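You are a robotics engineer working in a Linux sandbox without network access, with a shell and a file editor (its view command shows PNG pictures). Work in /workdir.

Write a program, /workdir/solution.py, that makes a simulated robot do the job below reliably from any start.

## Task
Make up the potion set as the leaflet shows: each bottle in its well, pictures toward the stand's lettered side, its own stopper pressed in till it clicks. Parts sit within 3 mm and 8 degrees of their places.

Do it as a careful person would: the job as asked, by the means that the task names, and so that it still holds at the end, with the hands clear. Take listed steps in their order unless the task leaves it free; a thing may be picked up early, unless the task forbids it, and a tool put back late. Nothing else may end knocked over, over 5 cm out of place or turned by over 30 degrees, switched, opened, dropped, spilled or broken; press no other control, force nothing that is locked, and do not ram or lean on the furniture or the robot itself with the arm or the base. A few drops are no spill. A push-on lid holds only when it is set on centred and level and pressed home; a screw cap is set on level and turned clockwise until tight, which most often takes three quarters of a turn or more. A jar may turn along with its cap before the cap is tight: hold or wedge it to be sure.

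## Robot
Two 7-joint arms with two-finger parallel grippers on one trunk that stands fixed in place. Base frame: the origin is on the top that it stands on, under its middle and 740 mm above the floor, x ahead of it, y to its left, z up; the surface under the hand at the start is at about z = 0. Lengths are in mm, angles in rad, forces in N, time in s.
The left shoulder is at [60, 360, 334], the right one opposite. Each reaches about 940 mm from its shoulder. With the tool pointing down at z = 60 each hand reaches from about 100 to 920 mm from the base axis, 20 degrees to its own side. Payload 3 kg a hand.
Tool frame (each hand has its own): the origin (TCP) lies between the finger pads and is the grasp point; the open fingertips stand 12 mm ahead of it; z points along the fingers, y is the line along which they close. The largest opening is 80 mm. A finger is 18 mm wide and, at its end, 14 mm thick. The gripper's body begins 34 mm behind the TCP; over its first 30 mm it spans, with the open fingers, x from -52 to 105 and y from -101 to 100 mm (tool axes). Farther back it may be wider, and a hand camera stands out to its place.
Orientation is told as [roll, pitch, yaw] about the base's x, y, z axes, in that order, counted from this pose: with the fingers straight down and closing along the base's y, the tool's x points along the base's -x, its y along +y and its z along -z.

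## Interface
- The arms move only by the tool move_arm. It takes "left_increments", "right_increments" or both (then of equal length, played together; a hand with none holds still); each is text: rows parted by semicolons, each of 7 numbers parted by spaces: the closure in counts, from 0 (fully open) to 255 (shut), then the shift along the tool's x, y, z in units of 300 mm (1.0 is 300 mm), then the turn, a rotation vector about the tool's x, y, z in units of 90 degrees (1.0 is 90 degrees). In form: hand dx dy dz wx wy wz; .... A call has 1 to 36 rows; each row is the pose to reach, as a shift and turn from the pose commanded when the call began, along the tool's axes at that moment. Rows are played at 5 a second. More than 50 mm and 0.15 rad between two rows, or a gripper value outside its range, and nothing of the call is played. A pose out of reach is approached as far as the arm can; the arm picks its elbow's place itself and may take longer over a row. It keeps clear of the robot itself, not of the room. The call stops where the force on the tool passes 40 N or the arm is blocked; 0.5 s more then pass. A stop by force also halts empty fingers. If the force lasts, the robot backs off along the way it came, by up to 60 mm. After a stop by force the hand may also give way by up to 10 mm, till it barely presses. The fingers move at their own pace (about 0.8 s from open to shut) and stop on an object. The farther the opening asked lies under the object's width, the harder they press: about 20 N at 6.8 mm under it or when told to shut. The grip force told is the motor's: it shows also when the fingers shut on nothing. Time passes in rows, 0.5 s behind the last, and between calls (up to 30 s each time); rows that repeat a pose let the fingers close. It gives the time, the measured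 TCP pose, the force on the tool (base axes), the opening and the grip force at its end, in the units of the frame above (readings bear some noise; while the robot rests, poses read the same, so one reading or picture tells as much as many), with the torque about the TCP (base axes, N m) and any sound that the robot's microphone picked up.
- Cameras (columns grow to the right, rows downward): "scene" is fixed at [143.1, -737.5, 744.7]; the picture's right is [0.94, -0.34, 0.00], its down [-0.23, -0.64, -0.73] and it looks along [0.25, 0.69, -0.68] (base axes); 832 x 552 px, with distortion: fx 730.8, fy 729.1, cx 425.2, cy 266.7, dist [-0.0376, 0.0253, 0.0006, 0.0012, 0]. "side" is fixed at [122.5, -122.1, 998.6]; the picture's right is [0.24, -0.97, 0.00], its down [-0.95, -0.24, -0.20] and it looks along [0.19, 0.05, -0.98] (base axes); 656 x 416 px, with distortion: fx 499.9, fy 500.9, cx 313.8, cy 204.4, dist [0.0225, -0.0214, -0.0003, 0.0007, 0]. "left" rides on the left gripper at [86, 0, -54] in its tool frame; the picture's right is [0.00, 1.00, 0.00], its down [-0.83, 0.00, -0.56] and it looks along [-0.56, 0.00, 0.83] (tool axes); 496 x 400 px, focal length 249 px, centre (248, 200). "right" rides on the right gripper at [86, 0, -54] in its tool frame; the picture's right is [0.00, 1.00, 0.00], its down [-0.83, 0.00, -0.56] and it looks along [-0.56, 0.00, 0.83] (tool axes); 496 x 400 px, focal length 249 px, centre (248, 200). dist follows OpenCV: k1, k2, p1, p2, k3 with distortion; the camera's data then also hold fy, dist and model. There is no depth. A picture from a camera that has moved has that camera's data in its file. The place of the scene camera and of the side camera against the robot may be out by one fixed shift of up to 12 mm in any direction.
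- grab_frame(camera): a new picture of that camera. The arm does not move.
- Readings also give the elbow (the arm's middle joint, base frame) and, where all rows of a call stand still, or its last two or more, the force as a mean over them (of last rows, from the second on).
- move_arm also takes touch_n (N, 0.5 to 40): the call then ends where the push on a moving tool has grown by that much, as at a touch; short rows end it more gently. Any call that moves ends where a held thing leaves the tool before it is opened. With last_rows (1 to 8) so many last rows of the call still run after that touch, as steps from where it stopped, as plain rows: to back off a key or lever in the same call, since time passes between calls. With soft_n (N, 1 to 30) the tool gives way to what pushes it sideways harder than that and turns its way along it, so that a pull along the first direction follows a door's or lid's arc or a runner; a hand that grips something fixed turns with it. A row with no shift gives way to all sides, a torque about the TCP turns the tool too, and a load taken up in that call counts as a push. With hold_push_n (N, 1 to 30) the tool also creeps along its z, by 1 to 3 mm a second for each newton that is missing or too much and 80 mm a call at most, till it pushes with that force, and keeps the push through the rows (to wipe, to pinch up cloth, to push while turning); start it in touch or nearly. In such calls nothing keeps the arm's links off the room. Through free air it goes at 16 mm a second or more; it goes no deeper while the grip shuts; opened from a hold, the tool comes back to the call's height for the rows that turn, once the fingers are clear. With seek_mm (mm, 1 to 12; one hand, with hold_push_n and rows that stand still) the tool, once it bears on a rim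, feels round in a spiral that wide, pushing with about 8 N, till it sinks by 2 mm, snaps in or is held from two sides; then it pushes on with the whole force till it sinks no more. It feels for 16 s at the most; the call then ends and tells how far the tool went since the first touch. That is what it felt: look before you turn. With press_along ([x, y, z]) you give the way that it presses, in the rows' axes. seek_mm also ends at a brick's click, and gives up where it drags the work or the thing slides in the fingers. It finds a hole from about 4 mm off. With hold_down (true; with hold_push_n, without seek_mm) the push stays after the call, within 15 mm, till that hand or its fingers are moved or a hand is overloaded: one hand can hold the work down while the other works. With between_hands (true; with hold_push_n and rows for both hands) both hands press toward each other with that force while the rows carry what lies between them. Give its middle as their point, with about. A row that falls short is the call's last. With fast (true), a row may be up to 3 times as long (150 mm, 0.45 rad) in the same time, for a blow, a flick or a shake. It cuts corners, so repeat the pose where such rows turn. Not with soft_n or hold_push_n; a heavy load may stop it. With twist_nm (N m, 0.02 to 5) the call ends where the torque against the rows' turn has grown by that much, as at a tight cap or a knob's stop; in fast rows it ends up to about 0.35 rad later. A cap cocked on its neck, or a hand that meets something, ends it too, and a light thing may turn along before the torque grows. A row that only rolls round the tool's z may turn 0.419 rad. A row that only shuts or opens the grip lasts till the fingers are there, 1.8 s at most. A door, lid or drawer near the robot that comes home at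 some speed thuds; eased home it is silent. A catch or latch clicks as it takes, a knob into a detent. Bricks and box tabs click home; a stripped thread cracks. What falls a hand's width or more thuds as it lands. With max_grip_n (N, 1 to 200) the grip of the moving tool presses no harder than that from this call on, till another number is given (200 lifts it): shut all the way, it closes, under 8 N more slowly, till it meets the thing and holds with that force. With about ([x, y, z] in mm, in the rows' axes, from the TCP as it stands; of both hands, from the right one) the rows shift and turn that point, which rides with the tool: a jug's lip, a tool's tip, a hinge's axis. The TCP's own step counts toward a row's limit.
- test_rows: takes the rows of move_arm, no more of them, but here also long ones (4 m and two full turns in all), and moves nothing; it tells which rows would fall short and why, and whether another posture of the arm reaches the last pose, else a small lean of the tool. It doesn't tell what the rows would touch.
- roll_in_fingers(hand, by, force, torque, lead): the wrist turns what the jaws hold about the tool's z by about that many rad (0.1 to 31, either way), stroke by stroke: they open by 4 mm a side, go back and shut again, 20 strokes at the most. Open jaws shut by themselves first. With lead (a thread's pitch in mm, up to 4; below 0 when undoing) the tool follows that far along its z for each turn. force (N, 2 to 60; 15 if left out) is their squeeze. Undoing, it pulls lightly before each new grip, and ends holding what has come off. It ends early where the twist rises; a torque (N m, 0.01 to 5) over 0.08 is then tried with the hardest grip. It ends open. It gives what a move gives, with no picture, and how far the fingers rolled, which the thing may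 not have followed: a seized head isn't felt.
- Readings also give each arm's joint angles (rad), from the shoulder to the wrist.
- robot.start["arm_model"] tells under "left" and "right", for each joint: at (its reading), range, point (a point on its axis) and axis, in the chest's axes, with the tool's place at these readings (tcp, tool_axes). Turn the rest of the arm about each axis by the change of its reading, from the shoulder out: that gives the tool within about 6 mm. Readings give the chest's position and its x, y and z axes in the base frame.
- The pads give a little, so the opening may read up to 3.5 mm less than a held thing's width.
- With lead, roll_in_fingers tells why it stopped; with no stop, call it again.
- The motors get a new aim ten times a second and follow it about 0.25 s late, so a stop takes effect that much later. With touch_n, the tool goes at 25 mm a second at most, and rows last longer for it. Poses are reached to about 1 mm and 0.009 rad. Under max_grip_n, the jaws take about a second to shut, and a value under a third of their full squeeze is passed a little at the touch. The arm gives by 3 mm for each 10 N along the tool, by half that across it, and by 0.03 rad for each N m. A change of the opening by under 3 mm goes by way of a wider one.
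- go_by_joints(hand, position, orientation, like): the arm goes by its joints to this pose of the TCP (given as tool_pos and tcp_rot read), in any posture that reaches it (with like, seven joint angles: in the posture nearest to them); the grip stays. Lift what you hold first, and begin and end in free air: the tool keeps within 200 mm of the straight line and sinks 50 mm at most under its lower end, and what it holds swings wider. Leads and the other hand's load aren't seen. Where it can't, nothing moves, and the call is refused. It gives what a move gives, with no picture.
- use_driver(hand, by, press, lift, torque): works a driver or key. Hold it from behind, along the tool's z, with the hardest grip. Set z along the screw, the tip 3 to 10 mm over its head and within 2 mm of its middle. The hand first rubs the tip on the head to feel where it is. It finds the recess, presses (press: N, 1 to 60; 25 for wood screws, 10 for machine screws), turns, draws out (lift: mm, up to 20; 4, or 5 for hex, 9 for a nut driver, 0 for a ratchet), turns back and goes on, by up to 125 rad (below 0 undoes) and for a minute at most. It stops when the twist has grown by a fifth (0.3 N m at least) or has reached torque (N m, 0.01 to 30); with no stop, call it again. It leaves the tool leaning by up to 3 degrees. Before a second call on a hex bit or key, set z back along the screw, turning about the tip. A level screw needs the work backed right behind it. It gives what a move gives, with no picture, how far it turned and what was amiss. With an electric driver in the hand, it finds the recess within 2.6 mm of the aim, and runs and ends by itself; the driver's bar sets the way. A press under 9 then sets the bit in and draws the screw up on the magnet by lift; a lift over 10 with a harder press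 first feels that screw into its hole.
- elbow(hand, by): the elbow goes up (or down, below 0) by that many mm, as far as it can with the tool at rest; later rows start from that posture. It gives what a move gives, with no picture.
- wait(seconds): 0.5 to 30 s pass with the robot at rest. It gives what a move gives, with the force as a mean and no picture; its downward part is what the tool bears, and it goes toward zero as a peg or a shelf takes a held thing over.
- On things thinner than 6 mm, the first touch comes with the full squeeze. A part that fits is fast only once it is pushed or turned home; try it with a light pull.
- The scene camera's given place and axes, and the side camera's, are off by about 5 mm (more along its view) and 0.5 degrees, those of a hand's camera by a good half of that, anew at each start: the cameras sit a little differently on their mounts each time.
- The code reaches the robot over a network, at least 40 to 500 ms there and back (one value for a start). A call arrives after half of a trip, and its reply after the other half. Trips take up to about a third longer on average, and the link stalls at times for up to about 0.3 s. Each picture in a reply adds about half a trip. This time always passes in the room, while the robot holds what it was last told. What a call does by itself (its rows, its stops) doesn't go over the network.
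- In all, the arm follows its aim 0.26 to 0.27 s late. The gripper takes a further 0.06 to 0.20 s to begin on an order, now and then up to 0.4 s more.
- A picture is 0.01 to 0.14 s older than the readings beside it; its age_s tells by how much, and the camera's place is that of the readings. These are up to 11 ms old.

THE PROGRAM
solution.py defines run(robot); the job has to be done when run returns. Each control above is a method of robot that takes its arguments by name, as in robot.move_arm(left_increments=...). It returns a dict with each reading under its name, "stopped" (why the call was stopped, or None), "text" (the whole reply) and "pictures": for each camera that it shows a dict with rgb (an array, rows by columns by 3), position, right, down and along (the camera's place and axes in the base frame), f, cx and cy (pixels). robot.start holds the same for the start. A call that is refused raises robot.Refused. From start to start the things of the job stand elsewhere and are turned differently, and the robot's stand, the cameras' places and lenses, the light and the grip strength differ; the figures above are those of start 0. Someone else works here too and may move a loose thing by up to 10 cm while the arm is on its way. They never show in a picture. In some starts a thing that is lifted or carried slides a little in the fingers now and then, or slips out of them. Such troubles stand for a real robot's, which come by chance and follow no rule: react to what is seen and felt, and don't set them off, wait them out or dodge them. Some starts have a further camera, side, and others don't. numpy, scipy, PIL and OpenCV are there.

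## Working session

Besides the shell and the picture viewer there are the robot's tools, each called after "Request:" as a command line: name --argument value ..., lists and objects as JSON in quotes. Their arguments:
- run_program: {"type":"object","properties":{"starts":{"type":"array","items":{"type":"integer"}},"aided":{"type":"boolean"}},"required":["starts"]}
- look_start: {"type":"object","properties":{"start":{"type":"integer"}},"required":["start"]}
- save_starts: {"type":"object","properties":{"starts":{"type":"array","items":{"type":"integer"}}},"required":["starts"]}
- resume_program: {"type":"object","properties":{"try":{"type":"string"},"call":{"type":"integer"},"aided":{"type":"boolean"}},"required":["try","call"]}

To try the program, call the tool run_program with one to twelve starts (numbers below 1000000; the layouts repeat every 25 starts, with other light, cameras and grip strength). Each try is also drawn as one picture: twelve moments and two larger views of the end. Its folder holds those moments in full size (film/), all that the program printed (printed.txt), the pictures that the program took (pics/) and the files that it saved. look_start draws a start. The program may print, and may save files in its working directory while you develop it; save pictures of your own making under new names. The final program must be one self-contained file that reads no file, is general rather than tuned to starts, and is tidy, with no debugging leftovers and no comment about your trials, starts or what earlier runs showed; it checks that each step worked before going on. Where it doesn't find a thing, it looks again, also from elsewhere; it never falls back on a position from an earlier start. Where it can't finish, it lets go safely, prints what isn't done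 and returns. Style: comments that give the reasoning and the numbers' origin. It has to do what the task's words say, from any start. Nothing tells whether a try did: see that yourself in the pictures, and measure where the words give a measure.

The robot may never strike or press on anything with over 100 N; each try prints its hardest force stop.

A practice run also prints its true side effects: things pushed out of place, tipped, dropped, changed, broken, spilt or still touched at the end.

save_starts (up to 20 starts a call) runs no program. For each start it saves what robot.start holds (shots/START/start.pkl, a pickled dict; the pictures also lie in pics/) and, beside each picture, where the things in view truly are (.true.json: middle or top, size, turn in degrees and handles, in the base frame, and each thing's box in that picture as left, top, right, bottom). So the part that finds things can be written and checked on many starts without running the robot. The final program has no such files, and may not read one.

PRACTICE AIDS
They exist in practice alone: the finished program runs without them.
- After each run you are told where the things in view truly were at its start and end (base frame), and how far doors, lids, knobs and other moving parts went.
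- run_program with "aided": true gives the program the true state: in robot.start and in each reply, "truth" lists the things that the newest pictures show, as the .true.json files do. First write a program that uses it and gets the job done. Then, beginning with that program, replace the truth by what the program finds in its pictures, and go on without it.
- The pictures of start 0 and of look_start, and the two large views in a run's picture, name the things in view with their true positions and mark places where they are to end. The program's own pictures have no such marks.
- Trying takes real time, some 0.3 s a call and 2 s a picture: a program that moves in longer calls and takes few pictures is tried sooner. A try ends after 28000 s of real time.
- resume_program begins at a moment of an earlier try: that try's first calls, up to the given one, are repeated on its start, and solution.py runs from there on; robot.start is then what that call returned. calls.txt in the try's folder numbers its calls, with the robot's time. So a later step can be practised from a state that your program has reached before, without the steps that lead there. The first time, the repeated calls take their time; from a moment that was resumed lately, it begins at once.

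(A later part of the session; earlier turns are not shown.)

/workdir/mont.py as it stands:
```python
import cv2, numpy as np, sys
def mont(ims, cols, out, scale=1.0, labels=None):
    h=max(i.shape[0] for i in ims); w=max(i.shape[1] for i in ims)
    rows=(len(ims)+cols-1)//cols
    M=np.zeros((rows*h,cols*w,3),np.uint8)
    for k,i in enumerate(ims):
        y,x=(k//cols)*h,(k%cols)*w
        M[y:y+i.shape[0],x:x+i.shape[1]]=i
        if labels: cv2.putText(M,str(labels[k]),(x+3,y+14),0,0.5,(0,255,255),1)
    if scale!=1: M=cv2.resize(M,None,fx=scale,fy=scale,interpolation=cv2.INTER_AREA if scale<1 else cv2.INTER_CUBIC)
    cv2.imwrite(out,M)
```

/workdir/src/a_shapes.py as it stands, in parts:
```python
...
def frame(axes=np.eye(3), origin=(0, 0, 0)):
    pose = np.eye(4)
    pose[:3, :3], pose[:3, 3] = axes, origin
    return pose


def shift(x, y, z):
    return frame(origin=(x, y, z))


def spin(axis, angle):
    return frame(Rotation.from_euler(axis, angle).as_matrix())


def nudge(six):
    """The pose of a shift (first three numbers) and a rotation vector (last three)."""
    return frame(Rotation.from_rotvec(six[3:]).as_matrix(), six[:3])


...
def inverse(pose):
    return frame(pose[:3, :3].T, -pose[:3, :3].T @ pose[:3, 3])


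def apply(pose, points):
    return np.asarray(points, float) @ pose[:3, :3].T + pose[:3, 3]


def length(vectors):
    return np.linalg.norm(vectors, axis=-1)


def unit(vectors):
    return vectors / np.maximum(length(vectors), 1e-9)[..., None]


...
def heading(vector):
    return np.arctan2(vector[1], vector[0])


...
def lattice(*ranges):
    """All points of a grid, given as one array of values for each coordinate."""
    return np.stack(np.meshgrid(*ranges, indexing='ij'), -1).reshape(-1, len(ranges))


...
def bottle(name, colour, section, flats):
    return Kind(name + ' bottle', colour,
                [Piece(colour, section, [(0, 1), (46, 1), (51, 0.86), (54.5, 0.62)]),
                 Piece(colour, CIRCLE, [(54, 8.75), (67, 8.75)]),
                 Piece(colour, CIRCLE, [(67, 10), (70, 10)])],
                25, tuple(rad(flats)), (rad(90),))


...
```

View /workdir/v/a.png

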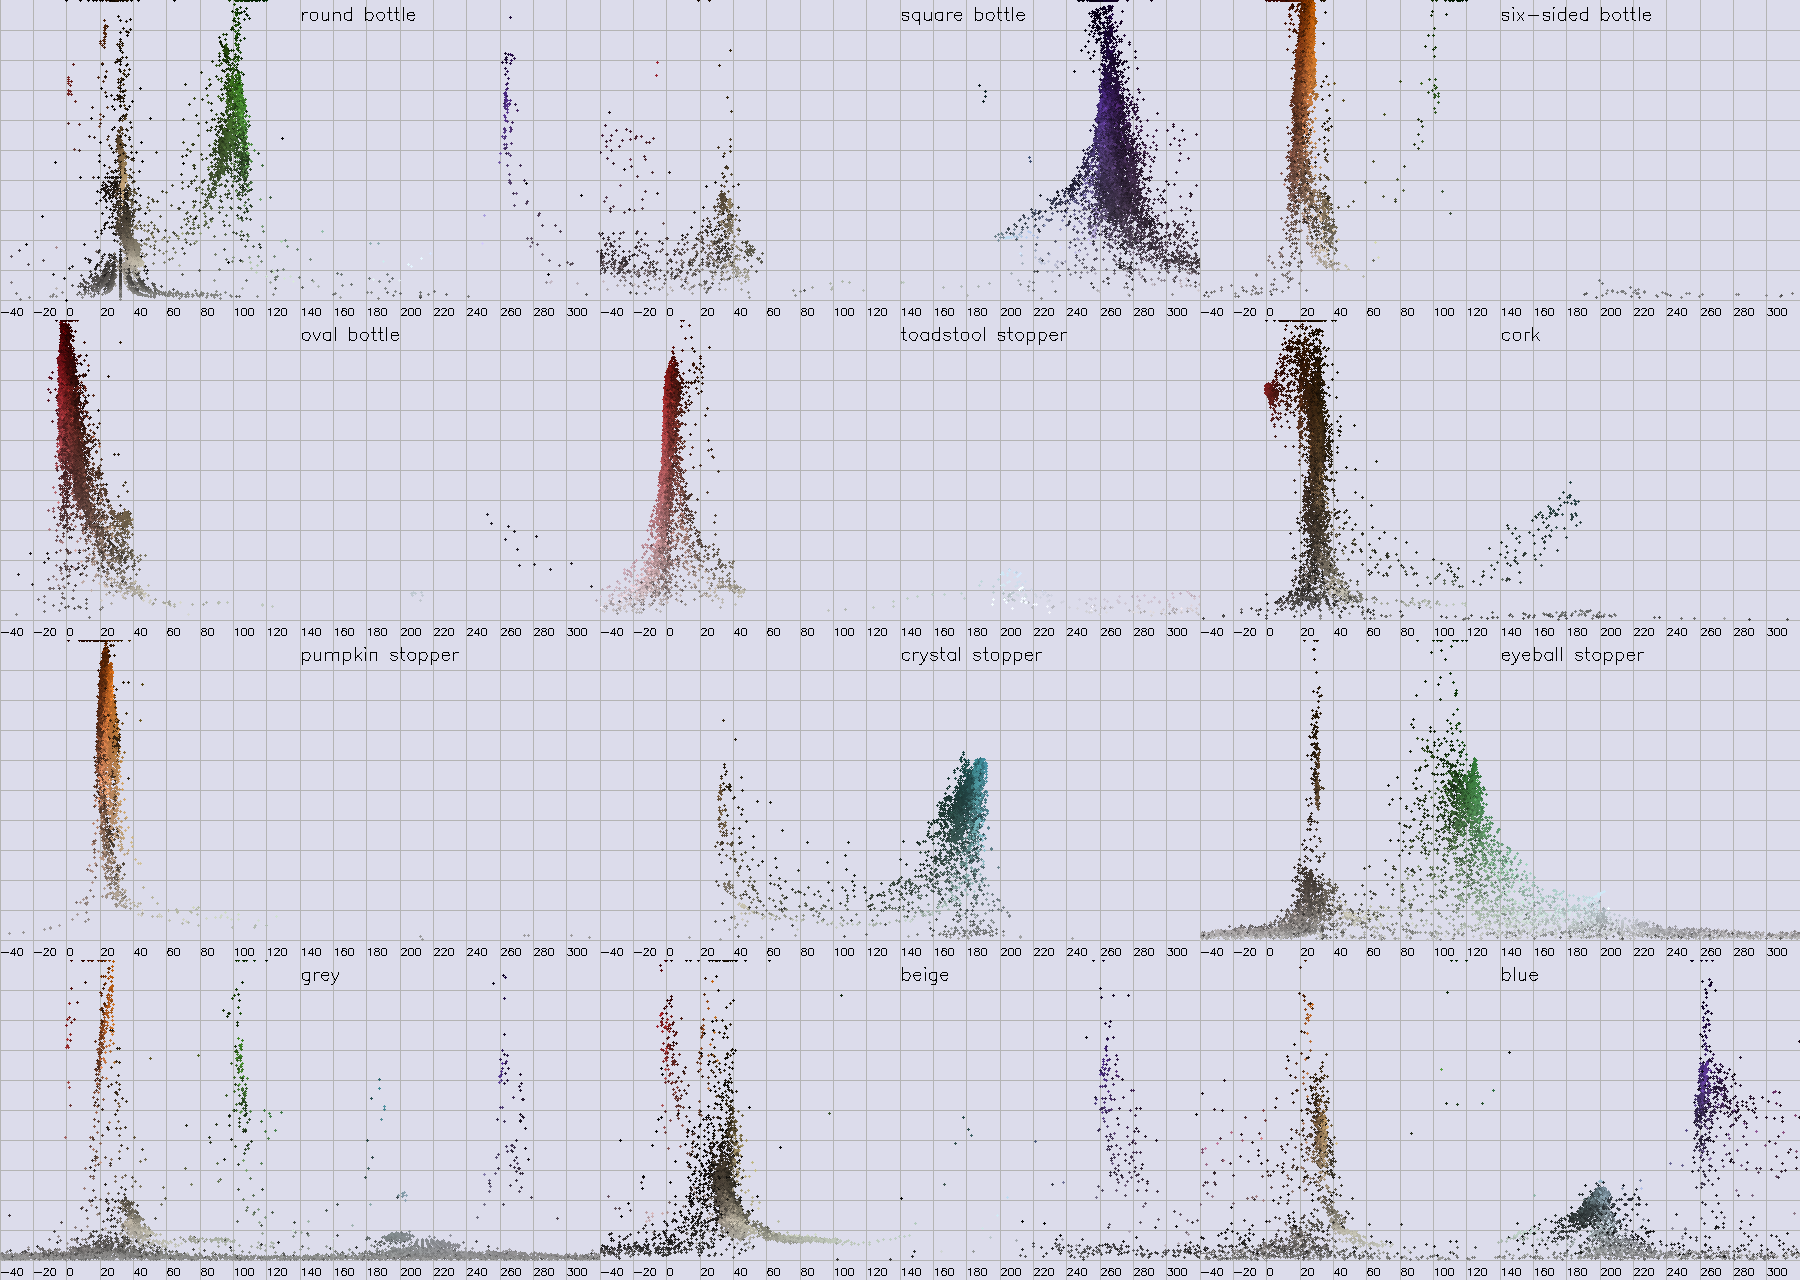

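```bash
cd /workdir && cat > src/b_view.py <<'E'


# ------------------------------------------------------------------ pictures

# The hand camera in the tool frame, as its pictures' data give it.
HAND_CAMERA = frame(np.array([[0, -0.8268, -0.5625], [1, 0, 0], [0, -0.5625, 0.8268]]), (86.3, 0, -53.8))

# Hue (degrees), its spread and the least saturation of each material, once the
# table is balanced to grey.  Gloss and shade change the saturation, hardly the hue.
HUES = {'orange': (22, 8, 0.52), 'red': (0, 12, 0.38), 'green': (108, 28, 0.3), 'purple': (268, 28, 0.2),
        'cyan': (175, 22, 0.29), 'cork': (31, 8, 0.46), 'stem': (70, 45, 0.4), 'gold': (38, 12, 0.25),
        'blue': (195, 30, 0.08), 'beige': (40, 18, 0.1)}


def ramp(value, zero, one):
    return np.clip((value - zero) / (one - zero), 0, 1)


@dataclass
class Camera:
    """What is learnt about one hand camera: how it sits on its mount, and its colour cast."""
    mount: np.ndarray = field(default_factory=lambda: np.zeros(6))
    grey: np.ndarray = field(default_factory=lambda: np.full(3, 170.0))
    calibrated: bool = False


class View:
    """One picture of a hand camera."""

    def __init__(self, camera, picture, opening):
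        self.camera = camera
        self.raw = np.asarray(picture['rgb'])
        self.focal = picture['f']
        self.centre = np.array([picture['cx'], picture['cy']]) - 0.5  # as an array index
        axes = Rotation.from_matrix(np.array([picture['right'], picture['down'], picture['along']]).T)
        self.given = frame(axes.as_matrix(), picture['position'])
        self.tool = self.given @ inverse(HAND_CAMERA)
        self.layers = {}
        self.clear = np.ones(self.raw.shape[:2], np.uint8)
        self.clear[:2] = self.clear[-14:] = self.clear[:, :2] = self.clear[:, -2:] = 0
        for side in (-1, 1):
            finger = [(x * half, side * (opening / 2 + y), z) for x in (-1, 1)
                      for half, thick, z in ((9, 14, 12), (9, 15, -6), (11, 27, -22), (11, 27, -45))
                      for y in (0, thick)]
            self.paint(self.clear, apply(self.tool, finger), 0, 3 if camera.calibrated else 9)

    @property
    def pose(self):
        return self.given @ nudge(self.camera.mount)

    def depth(self, points):
        pose = self.pose
        return (points - pose[:3, 3]) @ pose[:3, 2]

    def project(self, points):
        local = apply(inverse(self.pose), points)
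        return local[..., :2] / np.maximum(local[..., 2:], 1) * self.focal + self.centre

    def rays(self, pixels):
        local = np.c_[(pixels - self.centre) / self.focal, np.ones(len(pixels))]
        return unit(local) @ self.pose[:3, :3].T

    def paint(self, image, points, value, grow=0):
        """Fill the convex outline of these points, grown by so many pixels."""
        if self.depth(points).min() > 5:
            hull = cv2.convexHull(np.round(self.project(points).clip(-2000, 2000) * 8).astype(np.int32))
            cv2.fillConvexPoly(image, hull, value, shift=3)
            if grow:
                cv2.polylines(image, [hull], True, value, 2 * grow, shift=3)

    def free(self, hiders=()):
        """The pixels that neither the fingers nor these convex bodies hide."""
        mask = self.clear.copy()
        for corners in hiders:
            self.paint(mask, corners, 0, 2)
        return mask

    def layer(self, name):
        """The balanced picture ('rgb', 'light'), or how well each pixel fits a material (0 to 1)."""
        if name not in self.layers:
            self.layers[name] = self.work_out(name).astype(np.float32)
        return self.layers[name]

    def work_out(self, name):
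        if name == 'rgb':
            return cv2.GaussianBlur(self.raw / self.camera.grey, (0, 0), 0.6)
        rgb = self.layer('rgb')
        if name == 'light':
            return rgb.mean(2)
        if name == 'hue':
            return cv2.cvtColor(rgb, cv2.COLOR_RGB2HSV)[..., 0]
        if name == 'saturation':
            return np.ptp(rgb, axis=2) / (rgb.max(2) + 0.03)
        saturation = self.layer('saturation')
        if name == 'white':  # no colour, and lighter than what lies round it
            light = self.layer('light')
            around = cv2.medianBlur(np.uint8(np.clip(light * 150, 0, 255)), 41) / 150
            return ramp(saturation, 0.2, 0.12) * ramp(light / (around + 0.02), 1.0, 1.15)
        if name == 'black':
            return ramp(self.layer('light'), 0.6, 0.35) * ramp(np.ptp(rgb, axis=2), 0.11, 0.06)
        hue, spread, least = HUES[name]
        off = np.abs((self.layer('hue') - hue + 180) % 360 - 180)
        return ramp(off, 1.35 * spread, 0.85 * spread) * ramp(saturation, 0.8 * least, 1.2 * least)


def sample(image, pixels):
    """The image's values at these places (any shape), and 0 outside it."""
    flat = pixels.reshape(-1, 2).clip(-9, 9999).astype(np.float32)
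    rows = np.resize(flat, (len(flat) // 1000 + 1, 1000, 2)) if len(flat) else np.zeros((1, 1, 2), np.float32)
    values = cv2.remap(image.astype(np.float32, copy=False), rows, None, cv2.INTER_LINEAR)
    return values.reshape((-1,) + image.shape[2:])[:len(flat)].reshape(pixels.shape[:-1] + image.shape[2:])


def vote(views, name, points, masks=None):
    """For each point, the mean fit to a material over the views that show its place, and their number."""
    total, seen = np.zeros(len(points)), np.zeros(len(points))
    for view, mask in zip(views, masks or [view.clear for view in views]):
        pixels = view.project(points)
        shown = sample(mask, pixels) > 0.5
        total += shown * sample(view.layer(name), pixels)
        seen += shown
    return total / np.maximum(seen, 1), seen


def balance(camera, views):
    """Take the bare table between the two arms, where it is lit, as this camera's grey."""
    table = lattice(np.arange(80, 220, 4), np.arange(-220, 220, 4), [0])
    colours = np.vstack([sample(view.raw, view.project(table))[sample(view.clear, view.project(table)) > 0.5]
                         for view in views])
    camera.grey = np.median(colours[colours.sum(1) >= np.median(colours.sum(1))], 0)
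    for view in views:
        view.layers.clear()


def peak(scores):
    """Where each row has its greatest value, between the samples, and that value."""
    index = 1 + scores[:, 1:-1].argmax(1)
    before, top, after = (scores[np.arange(len(scores)), index + k] for k in (-1, 0, 1))
    return index + np.clip(0.5 * (after - before) / np.maximum(2 * top - before - after, 1e-6), -0.5, 0.5), top


# ----------------------------------------------------------------- the stand

def well_rims():
    """Points on the middle of the gold line round each well, and a step of 1 mm across the line."""
    points, across = [], []
    for well, kind in zip(WELLS, BOTTLES):
        section = kind.pieces[0].section
        for a, b in zip(section, np.roll(section, -1, 0)):
            out = unit(np.array([b[1] - a[1], a[0] - b[0]]))
            for share in np.linspace(0.12, 0.88, int(length(b - a) / 3)) if length(b - a) > 9 else [0.5]:
                # The line is 2.1 mm wide and begins 0.8 mm outside the bottle.
                points.append([*(a + share * (b - a) + 1.9 * out + well[:2, 3]), STAND_TOP])
                across.append([*out, 0])
    return np.array(points), np.array(across)


RIM_POINTS, RIM_ACROSS = well_rims()
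STAND_CORNERS = np.vstack([np.c_[STAND_OUTLINE, np.full(6, z)] for z in (0, STAND_TOP)])


def find_rims(view, mask, stand, reach):
    """Look for the gold lines within reach (mm) of where they should be.

    Gives the number of points that could be seen, and for those found their
    index, their place in the picture and the picture's direction across the line.
    """
    points, across = apply(stand, RIM_POINTS), RIM_ACROSS @ stand[:3, :3].T
    pixels = view.project(points)
    along = unit(view.project(points + 0.1 * np.cross(across, UP)) - pixels)
    normal = np.c_[along[:, 1], -along[:, 0]]
    scale = np.abs(((view.project(points + across) - pixels) * normal).sum(1))
    index = np.flatnonzero((sample(mask, pixels) > 0.9) & (scale > 0.45) & (view.depth(points) > 30))
    pixels, normal, scale = pixels[index, None], normal[index, None], scale[index, None, None]
    steps = np.linspace(-1, 1, 41)[:, None] * np.maximum(reach * scale, 1.5)
    places = pixels + steps * normal
    light = view.layer('light')

    def lightness(offset):
        return sample(light, places + offset * normal)

    # Gold has black on both sides; the light is level where both its edges have been passed equally far.
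    middle, half = lightness(0), 1.07 * scale
    sides = np.maximum(lightness(-half - 1.7), lightness(half + 1.7))
    ridge = (lightness(-half / 2) + middle + lightness(half / 2)) / 3 - sides
    at, height = peak(ridge / (middle + 0.15) * ramp(sample(view.layer('gold'), places), -0.3, 0.5))
    found = pixels[:, 0] + (at[:, None] / 20 - 1) * steps[:, -1] * normal[:, 0]
    for _ in range(2):
        inner, outer = (sample(light, found + k * np.maximum(half[:, 0], 1) * normal[:, 0]) for k in (-1, 1))
        top = sample(light, found)
        low = [sample(light, found + k * (half[:, 0] + 2) * normal[:, 0]) for k in (-1, 1)]
        share = [(edge - foot) / np.maximum(top - foot, 0.02) for edge, foot in zip((inner, outer), low)]
        found += np.clip(share[1] - share[0], -0.5, 0.5)[:, None] * normal[:, 0]
    good = height > 0.12
    return len(index), index[good], found[good], normal[good, 0]


def fit_stand(views, stand, reaches=(5, 3, 1.5), hiders=(), calibrate=None):
    """Fit the stand's place to its gold lines; gives its pose and the number and share of points that agree.

    With calibrate, that camera's seat on its mount is fitted too: seen from
    several sides, the lines only stay put if the seat is right.
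    """
    masks = [view.free(hiders) for view in views]
    agree = visible = 0
    for reach in reaches:
        sightings = [find_rims(view, mask, stand, reach) for view, mask in zip(views, masks)]
        visible = sum(s[0] for s in sightings)
        if sum(len(s[1]) for s in sightings) < 15:
            return stand, 0, 0.0

        def moved(x, start=stand):
            return start @ shift(x[0], x[1], 0) @ spin('z', x[2])

        def misses(x, sightings=sightings):
            if calibrate:
                calibrate.mount = x[3:].copy()
            gaps = [((view.project(apply(moved(x), RIM_POINTS[index])) - found) * normal).sum(1)
                    for view, (_, index, found, normal) in zip(views, sightings)]
            return np.concatenate(gaps + [x / (10 * sizes[:len(x)])])

        sizes = np.array([2, 2, 0.02, 1, 1, 1, 0.002, 0.002, 0.002])
        x = np.r_[0, 0, 0, calibrate.mount] if calibrate else np.zeros(3)
        x = least_squares(misses, x, loss='soft_l1', f_scale=0.3, x_scale=sizes[:len(x)], max_nfev=25).x
        gaps = misses(x)[:-len(x)]
        agree = np.sum(np.abs(gaps) < (0.7 if all(view.camera.calibrated for view in views) else 1.3))
        stand = moved(x)
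    return stand, agree, agree / max(visible, 1)


def find_stand(views):
    """Search the whole table for the black outline, then let the wells decide.  Gives a pose or None."""
    step = 3.0
    xs, ys = np.arange(40, 620, step), np.arange(-560, 360, step)
    black, seen = vote(views, 'black', lattice(xs, ys, [STAND_TOP]))
    plan = np.where(seen > 0, black, 0.2).reshape(len(xs), len(ys)).astype(np.float32)
    guesses = []
    for yaw in np.arange(0, TURN / 2, rad(3)):
        body = np.zeros((93, 93), np.uint8)
        corners = apply(spin('z', yaw), STAND_CORNERS)[:, 1::-1] / step + 46
        cv2.fillConvexPoly(body, cv2.convexHull(np.round(corners).astype(np.int32)), 1)
        border = cv2.dilate(body, np.ones((11, 11), np.uint8)) - body
        score = cv2.filter2D(plan, -1, np.float32(body / body.sum() - border / border.sum()))
        i, j = np.unravel_index(score.argmax(), score.shape)
        guesses.append((score[i, j], xs[i], ys[j], yaw))
    fits = [fit_stand(views, shift(x, y, 0) @ spin('z', yaw + flip) @ shift(along, 0, 0), (7, 4, 2))
            for _, x, y, yaw in sorted(guesses)[-2:] for flip in (0, np.pi) for along in (-6, 6)]
    stand, agree, share = max(fits, key=lambda fit: fit[1])
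    return stand if agree > 60 and share > 0.35 else None
E
cat > dev.py <<'E'
import glob,pickle,time,os
for _f in sorted(glob.glob('/workdir/src/[a-e]_*.py')): exec(compile(open(_f).read(),_f,'exec'))
from mont import mont
np.set_printoptions(precision=2,suppress=True,linewidth=200)
def kind_of(n):
    for k in KINDS:
        if k.name.split()[0]==n.split()[0] and k.name.split()[-1]==n.split()[-1]: return k
def load8(run):
    L=pickle.load(open(f'{run}/log.pkl','rb')); C={'left':Camera(),'right':Camera()}
    V=[(l[0],l[1],View(C[l[1]],l[2],l[3][l[1]+'_gripper_width'])) for l in L if l[1] in C]
    for h in C:
        vs=[v for t,c,v in V if c==h and t=='survey']
        if vs: balance(C[h],vs)
    T={}
    for l in L:
        for t in l[4] or []: T[t['name'] if t['name']!='leaflet' else 'leaflet%d'%(t['centre'][1]>100)]=t
    return C,V,T
def yaw_of(P): return np.degrees(heading(P[:,0]))
E
cat > t1.py <<'E'
exec(open('dev.py').read())
for run in sorted(glob.glob('runs/008*')):
    C,V,T=load8(run); t=T['potion stand']; t0=time.time()
    S=find_stand([v for g,c,v in V if g=='survey' and c=='right'])
    print(run,t['centre'],t['yaw'],None if S is None else (S[:2,3],round(yaw_of(S),1)),'%.1fs'%(time.time()-t0))
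    if S is None: continue
    for h in C:
        vs=[v for g,c,v in V if c==h]; t0=time.time()
        s,a,sh=fit_stand(vs,S,(7,4,2,1.5),calibrate=C[h]); C[h].calibrated=True
        print('   ',h,s[:2,3],round(yaw_of(s),2),a,round(sh,2),C[h].mount*[1,1,1,1e3,1e3,1e3],'%.1fs'%(time.time()-t0), [tuple(np.round((inverse(s)@fit_stand([v],s,(2,1.5))[0])[:2,3],2).tolist()) for v in vs[-3:]])
E
python t1.py
```

```text
runs/008_start1 [267.0, -316.0, 10.0] -28.0 None 1.3s
runs/008_start13 [318.0, -344.0, 10.0] 168.0 (array([ 316.82, -347.11]), np.float64(168.2)) 1.5s
    left [ 318.42 -345.15] 168.26 408 1.0 [ 0.74  3.89 -1.81  3.57 -2.52 -1.07] 0.6s [(-0.1, 0.05), (0.2, 0.08), (-0.05, -0.05)]
    right [ 317.91 -345.37] 168.19 716 1.0 [ 0.94 -0.52 -2.6  -4.86  4.79 -0.27] 0.4s [(0.0, 0.02), (-0.1, 0.03), (0.0, 0.0)]
runs/008_start15 [415.0, -22.0, 10.0] -77.0 (array([415.15, -20.14]), np.float64(-77.0)) 1.5s
    left [414.8  -22.13] -77.17 791 0.99 [-0.54  2.96 -2.8   1.89  9.71  1.14] 0.5s [(-0.0, 0.03), (-0.01, -0.01), (-0.09, -0.0)]
    right [415.06 -21.55] -77.14 751 0.99 [-0.25  0.01  1.87  0.84 -1.2  -0.22] 0.3s [(-0.05, -0.03), (-0.03, 0.08), (0.03, -0.04)]
runs/008_start16 [357.0, -43.0, 10.0] -1.0 None 1.1s
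runs/008_start18 [293.0, -258.0, 10.0] 63.0 None 1.1s
runs/008_start2 [414.0, -194.0, 10.0] -107.0 (array([ 414.84, -193.93]), np.float64(-107.6)) 1.5s
    left [ 413.14 -193.81] -107.43 574 1.0 [ 3.48 -4.02  1.39 -0.93  1.89 -0.48] 0.4s [(-0.01, -0.02), (-0.01, 0.03), (0.02, -0.02)]
    right [ 413.68 -193.37] -107.37 858 1.0 [-1.31 -0.46 -1.49  1.57  5.11 -3.06] 0.3s [(-0.01, -0.02), (-0.01, 0.01), (0.01, -0.02)]
runs/008_start21 [436.0, -200.0, 10.0] -111.0 (array([ 435.32, -199.86]), np.float64(-110.9)) 1.5s
    left [ 437.19 -200.  ] -111.34 576 1.0 [-0.98  3.08 -0.67 -0.63 -1.19 -1.21] 0.4s [(-0.05, -0.04), (0.03, 0.11), (0.01, -0.06)]
    right [ 437.29 -200.62] -111.25 866 1.0 [-2.56  1.12 -2.27 -2.25  4.84  4.63] 0.3s [(-0.03, 0.09), (0.09, -0.07), (-0.04, 0.01)]
runs/008_start7 [287.0, -55.0, 10.0] -85.0 None 1.1s
```

```bash
cd /workdir && cat > t2.py <<'E'
exec(open('dev.py').read())
ims=[]
for s in (1,16,18,7):
    C,V,T=load8(f'runs/008_start{s}'); vs=[v for g,c,v in V if g=='survey' and c=='right']
    xs, ys = np.arange(40, 620, 2.), np.arange(-560, 360, 2.)
    b,seen=vote(vs,'black',lattice(xs,ys,[20])); ims.append(cv2.cvtColor(np.uint8(b.reshape(len(xs),-1)[::-1,::-1]*255),8))
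    ims.append(cv2.cvtColor(np.uint8(vs[2].layer('black')[::-1,::-1]*(100+155*vs[2].clear[::-1,::-1].astype(int))),8))
    t=T['potion stand']; print(fit_stand(vs,shift(*t['centre'][:2],0)@spin('z',rad(t['yaw'])),(7,4,2))[1:])
mont(ims,4,'v/a.png')
E
python t2.py
```

```text
(np.int64(345), np.float64(0.8353510895883777))
(np.int64(402), np.float64(0.8626609442060086))
(np.int64(237), np.float64(0.5208791208791209))
(np.int64(286), np.float64(0.6412556053811659))
```

View /workdir/v/a.png

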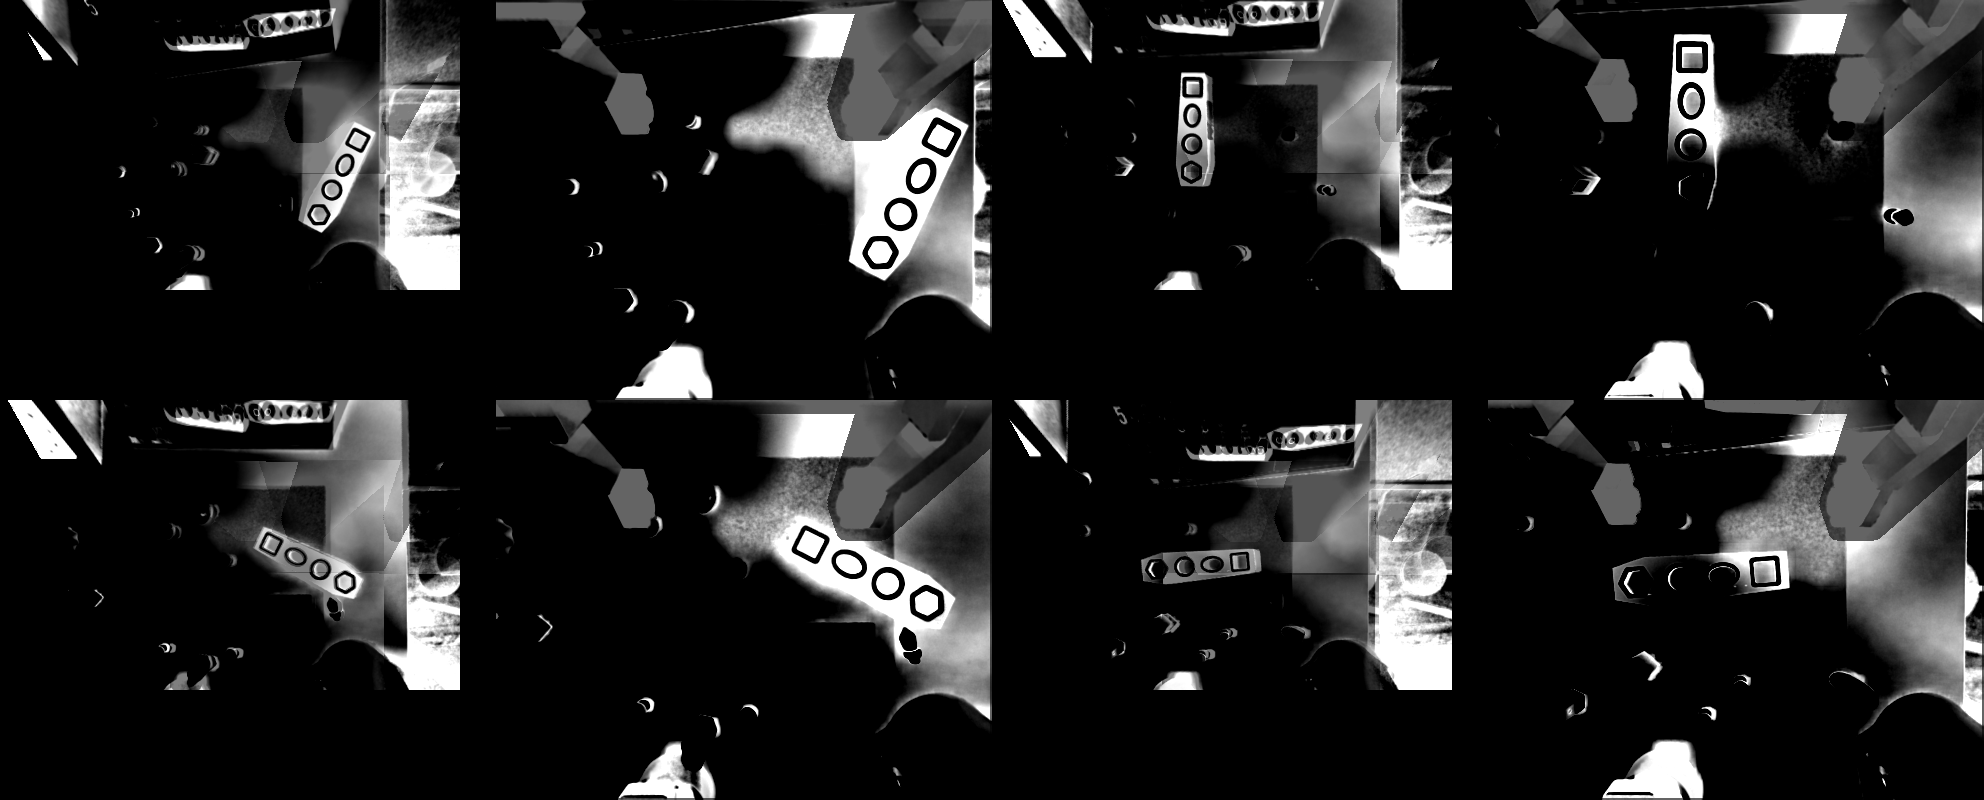

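```bash
cd /workdir && python - <<'E'
s=open('src/b_view.py').read()
i=s.index('def find_stand')
s=s[:i]+'''def find_stand(views):
    """Search the whole table for the pattern of the four gold lines.  Gives a pose or None."""
    step = 2.5
    xs, ys = np.arange(40, 620, step), np.arange(-560, 360, step)
    plan = vote(views, 'line', lattice(xs, ys, [STAND_TOP]))[0].reshape(len(xs), len(ys)).astype(np.float32)
    guesses = []
    for yaw in np.arange(0, TURN, rad(3)):
        pattern = np.zeros((101, 101), np.float32)
        for offset, weight in ((0, 1), (-7, -0.5), (7, -0.5)):
            cells = np.round(apply(spin('z', yaw), RIM_POINTS + offset * RIM_ACROSS) / step).astype(int) + 50
            np.add.at(pattern, (cells[:, 0], cells[:, 1]), weight)
        score = cv2.filter2D(plan, -1, cv2.GaussianBlur(pattern, (0, 0), 0.7))
        i, j = np.unravel_index(score.argmax(), score.shape)
        guesses.append((score[i, j], xs[i], ys[j], yaw))
    # The pattern is nearly the same end for end, so both ways round are tried.
    fits = [fit_stand(views, shift(x, y, 0) @ spin('z', yaw + flip), (7, 4, 3))
            for _, x, y, yaw in sorted(guesses)[-3:] for flip in (0, np.pi)]
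    stand, agree, share = max(fits, key=lambda fit: fit[1])
    return stand if agree > 60 and share > 0.35 else None
'''
s=s.replace('''        if name == 'black':
            return ramp(self.layer('light'), 0.6, 0.35) * ramp(np.ptp(rgb, axis=2), 0.11, 0.06)
''','''        if name == 'line':  # thin, golden and lighter than both its sides
            light = self.layer('light')
            ridge = cv2.morphologyEx(light, cv2.MORPH_TOPHAT, np.ones((7, 7), np.uint8)) / (light + 0.15)
            return cv2.dilate(ramp(ridge, 0.05, 0.3) * self.layer('gold'), np.ones((3, 3), np.uint8))
''')
s=s.replace("(0.7 if all(view.camera.calibrated for view in views) else 1.3)","(0.7 if all(view.camera.calibrated for view in views) else 1.8)")
open('src/b_view.py','w').write(s)
E
sed -i "s/    if S is None: continue/    S2=find_stand([v for g,c,v in V if g=='survey']); print('   both',None if S2 is None else (S2[:2,3],round(yaw_of(S2),1)))\n    if S is None: continue/" t1.py; python t1.py | cut -c1-150
```

```text
runs/008_start1 [267.0, -316.0, 10.0] -28.0 (array([ 263.98, -317.83]), np.float64(-27.7)) 2.6s
   both (array([ 263.94, -317.86]), np.float64(-27.6))
    left [ 267.01 -316.56] -27.8 398 1.0 [ 1.23  1.66  5.41 -6.87 -0.68 -0.45] 0.4s [(0.08, 0.06), (-0.05, -0.13), (0.0, 0.03)]
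    right [ 267.19 -316.  ] -27.78 595 0.9 [ 1.95  4.64 -0.04  2.71 -0.34  2.83] 0.4s [(-0.02, 0.02), (0.06, 0.06), (-0.05, 0.15)]
runs/008_start13 [318.0, -344.0, 10.0] 168.0 (array([ 316.83, -347.11]), np.float64(168.2)) 2.6s
   both (array([ 316.83, -347.11]), np.float64(168.2))
    left [ 318.42 -345.15] 168.26 408 1.0 [ 0.74  3.9  -1.81  3.59 -2.52 -1.07] 0.4s [(-0.1, 0.05), (0.2, 0.08), (-0.05, -0.05)]
    right [ 317.91 -345.37] 168.19 716 1.0 [ 0.94 -0.53 -2.61 -4.87  4.81 -0.27] 0.4s [(-0.0, 0.02), (-0.09, 0.03), (0.0, 0.0)]
runs/008_start15 [415.0, -22.0, 10.0] -77.0 (array([415.15, -20.13]), np.float64(-77.0)) 2.7s
   both (array([413.75, -23.01]), np.float64(-76.4))
    left [414.8  -22.13] -77.17 791 0.99 [-0.54  2.96 -2.8   1.89  9.72  1.14] 0.3s [(-0.0, 0.03), (-0.02, -0.01), (-0.09, -0.0)]
    right [415.06 -21.55] -77.14 751 0.99 [-0.25  0.    1.87  0.82 -1.19 -0.21] 0.3s [(-0.05, -0.03), (-0.03, 0.08), (0.03, -0.04)]
runs/008_start16 [357.0, -43.0, 10.0] -1.0 (array([359.25, -41.2 ]), np.float64(-0.9)) 2.9s
   both (array([358.93, -40.98]), np.float64(-0.9))
    left [356.64 -42.36] -0.94 873 1.0 [-1.9   2.85 -2.14  1.13 -7.28 -2.74] 0.4s [(0.02, -0.01), (-0.05, -0.03), (0.03, 0.01)]
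    right [357.29 -42.6 ] -0.97 824 0.93 [-1.31 -1.07  1.29  3.86  1.63  1.89] 0.3s [(0.05, 0.06), (-0.0, -0.07), (-0.04, 0.06)]
runs/008_start18 [293.0, -258.0, 10.0] 63.0 (array([ 292.69, -257.66]), np.float64(62.4)) 2.6s
   both (array([ 292.66, -258.2 ]), np.float64(62.4))
    left [ 292.37 -257.67] 62.79 561 1.0 [ 1.39 -2.16  2.44 -0.69 -1.9  -3.91] 0.3s [(-0.06, -0.01), (0.07, 0.08), (0.0, -0.06)]
    right [ 292.15 -257.31] 62.85 701 0.86 [ 2.01 -0.87 -3.67 -3.48 -3.76  3.77] 0.3s [(0.07, 0.02), (-0.07, -0.03), (0.02, 0.06)]
runs/008_start2 [414.0, -194.0, 10.0] -107.0 (array([ 414.84, -193.93]), np.float64(-107.6)) 2.7s
   both (array([ 414.96, -194.08]), np.float64(-107.4))
    left [ 413.14 -193.81] -107.43 574 1.0 [ 3.48 -4.02  1.39 -0.93  1.9  -0.48] 0.3s [(-0.01, -0.02), (-0.01, 0.03), (0.02, -0.01)]
    right [ 413.68 -193.37] -107.37 858 1.0 [-1.31 -0.46 -1.49  1.57  5.11 -3.06] 0.3s [(-0.01, -0.02), (-0.01, 0.01), (0.01, -0.02)]
runs/008_start21 [436.0, -200.0, 10.0] -111.0 (array([ 435.33, -199.86]), np.float64(-110.9)) 2.7s
   both (array([ 434.62, -198.94]), np.float64(-111.2))
    left [ 437.19 -199.99] -111.34 576 1.0 [-0.98  3.08 -0.67 -0.63 -1.19 -1.21] 0.3s [(-0.05, -0.04), (0.03, 0.11), (0.01, -0.07)]
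    right [ 437.29 -200.62] -111.25 866 1.0 [-2.56  1.12 -2.27 -2.25  4.85  4.63] 0.3s [(-0.04, 0.08), (0.09, -0.07), (-0.04, 0.02)]
runs/008_start7 [287.0, -55.0, 10.0] -85.0 (array([287.95, -53.34]), np.float64(-84.9)) 2.6s
   both (array([284.69, -53.3 ]), np.float64(-82.8))
    left [285.89 -54.99] -84.89 749 1.0 [-1.66  2.72  1.85 -2.7  -0.46 -3.44] 0.3s [(0.08, -0.07), (-0.17, 0.03), (0.04, 0.04)]
    right [285.66 -54.38] -84.92 652 0.76 [-0.39 -0.74 -1.74  2.8  -2.57 -2.55] 0.3s [(-0.06, -0.04), (-0.03, 0.05), (0.02, -0.03)]
```

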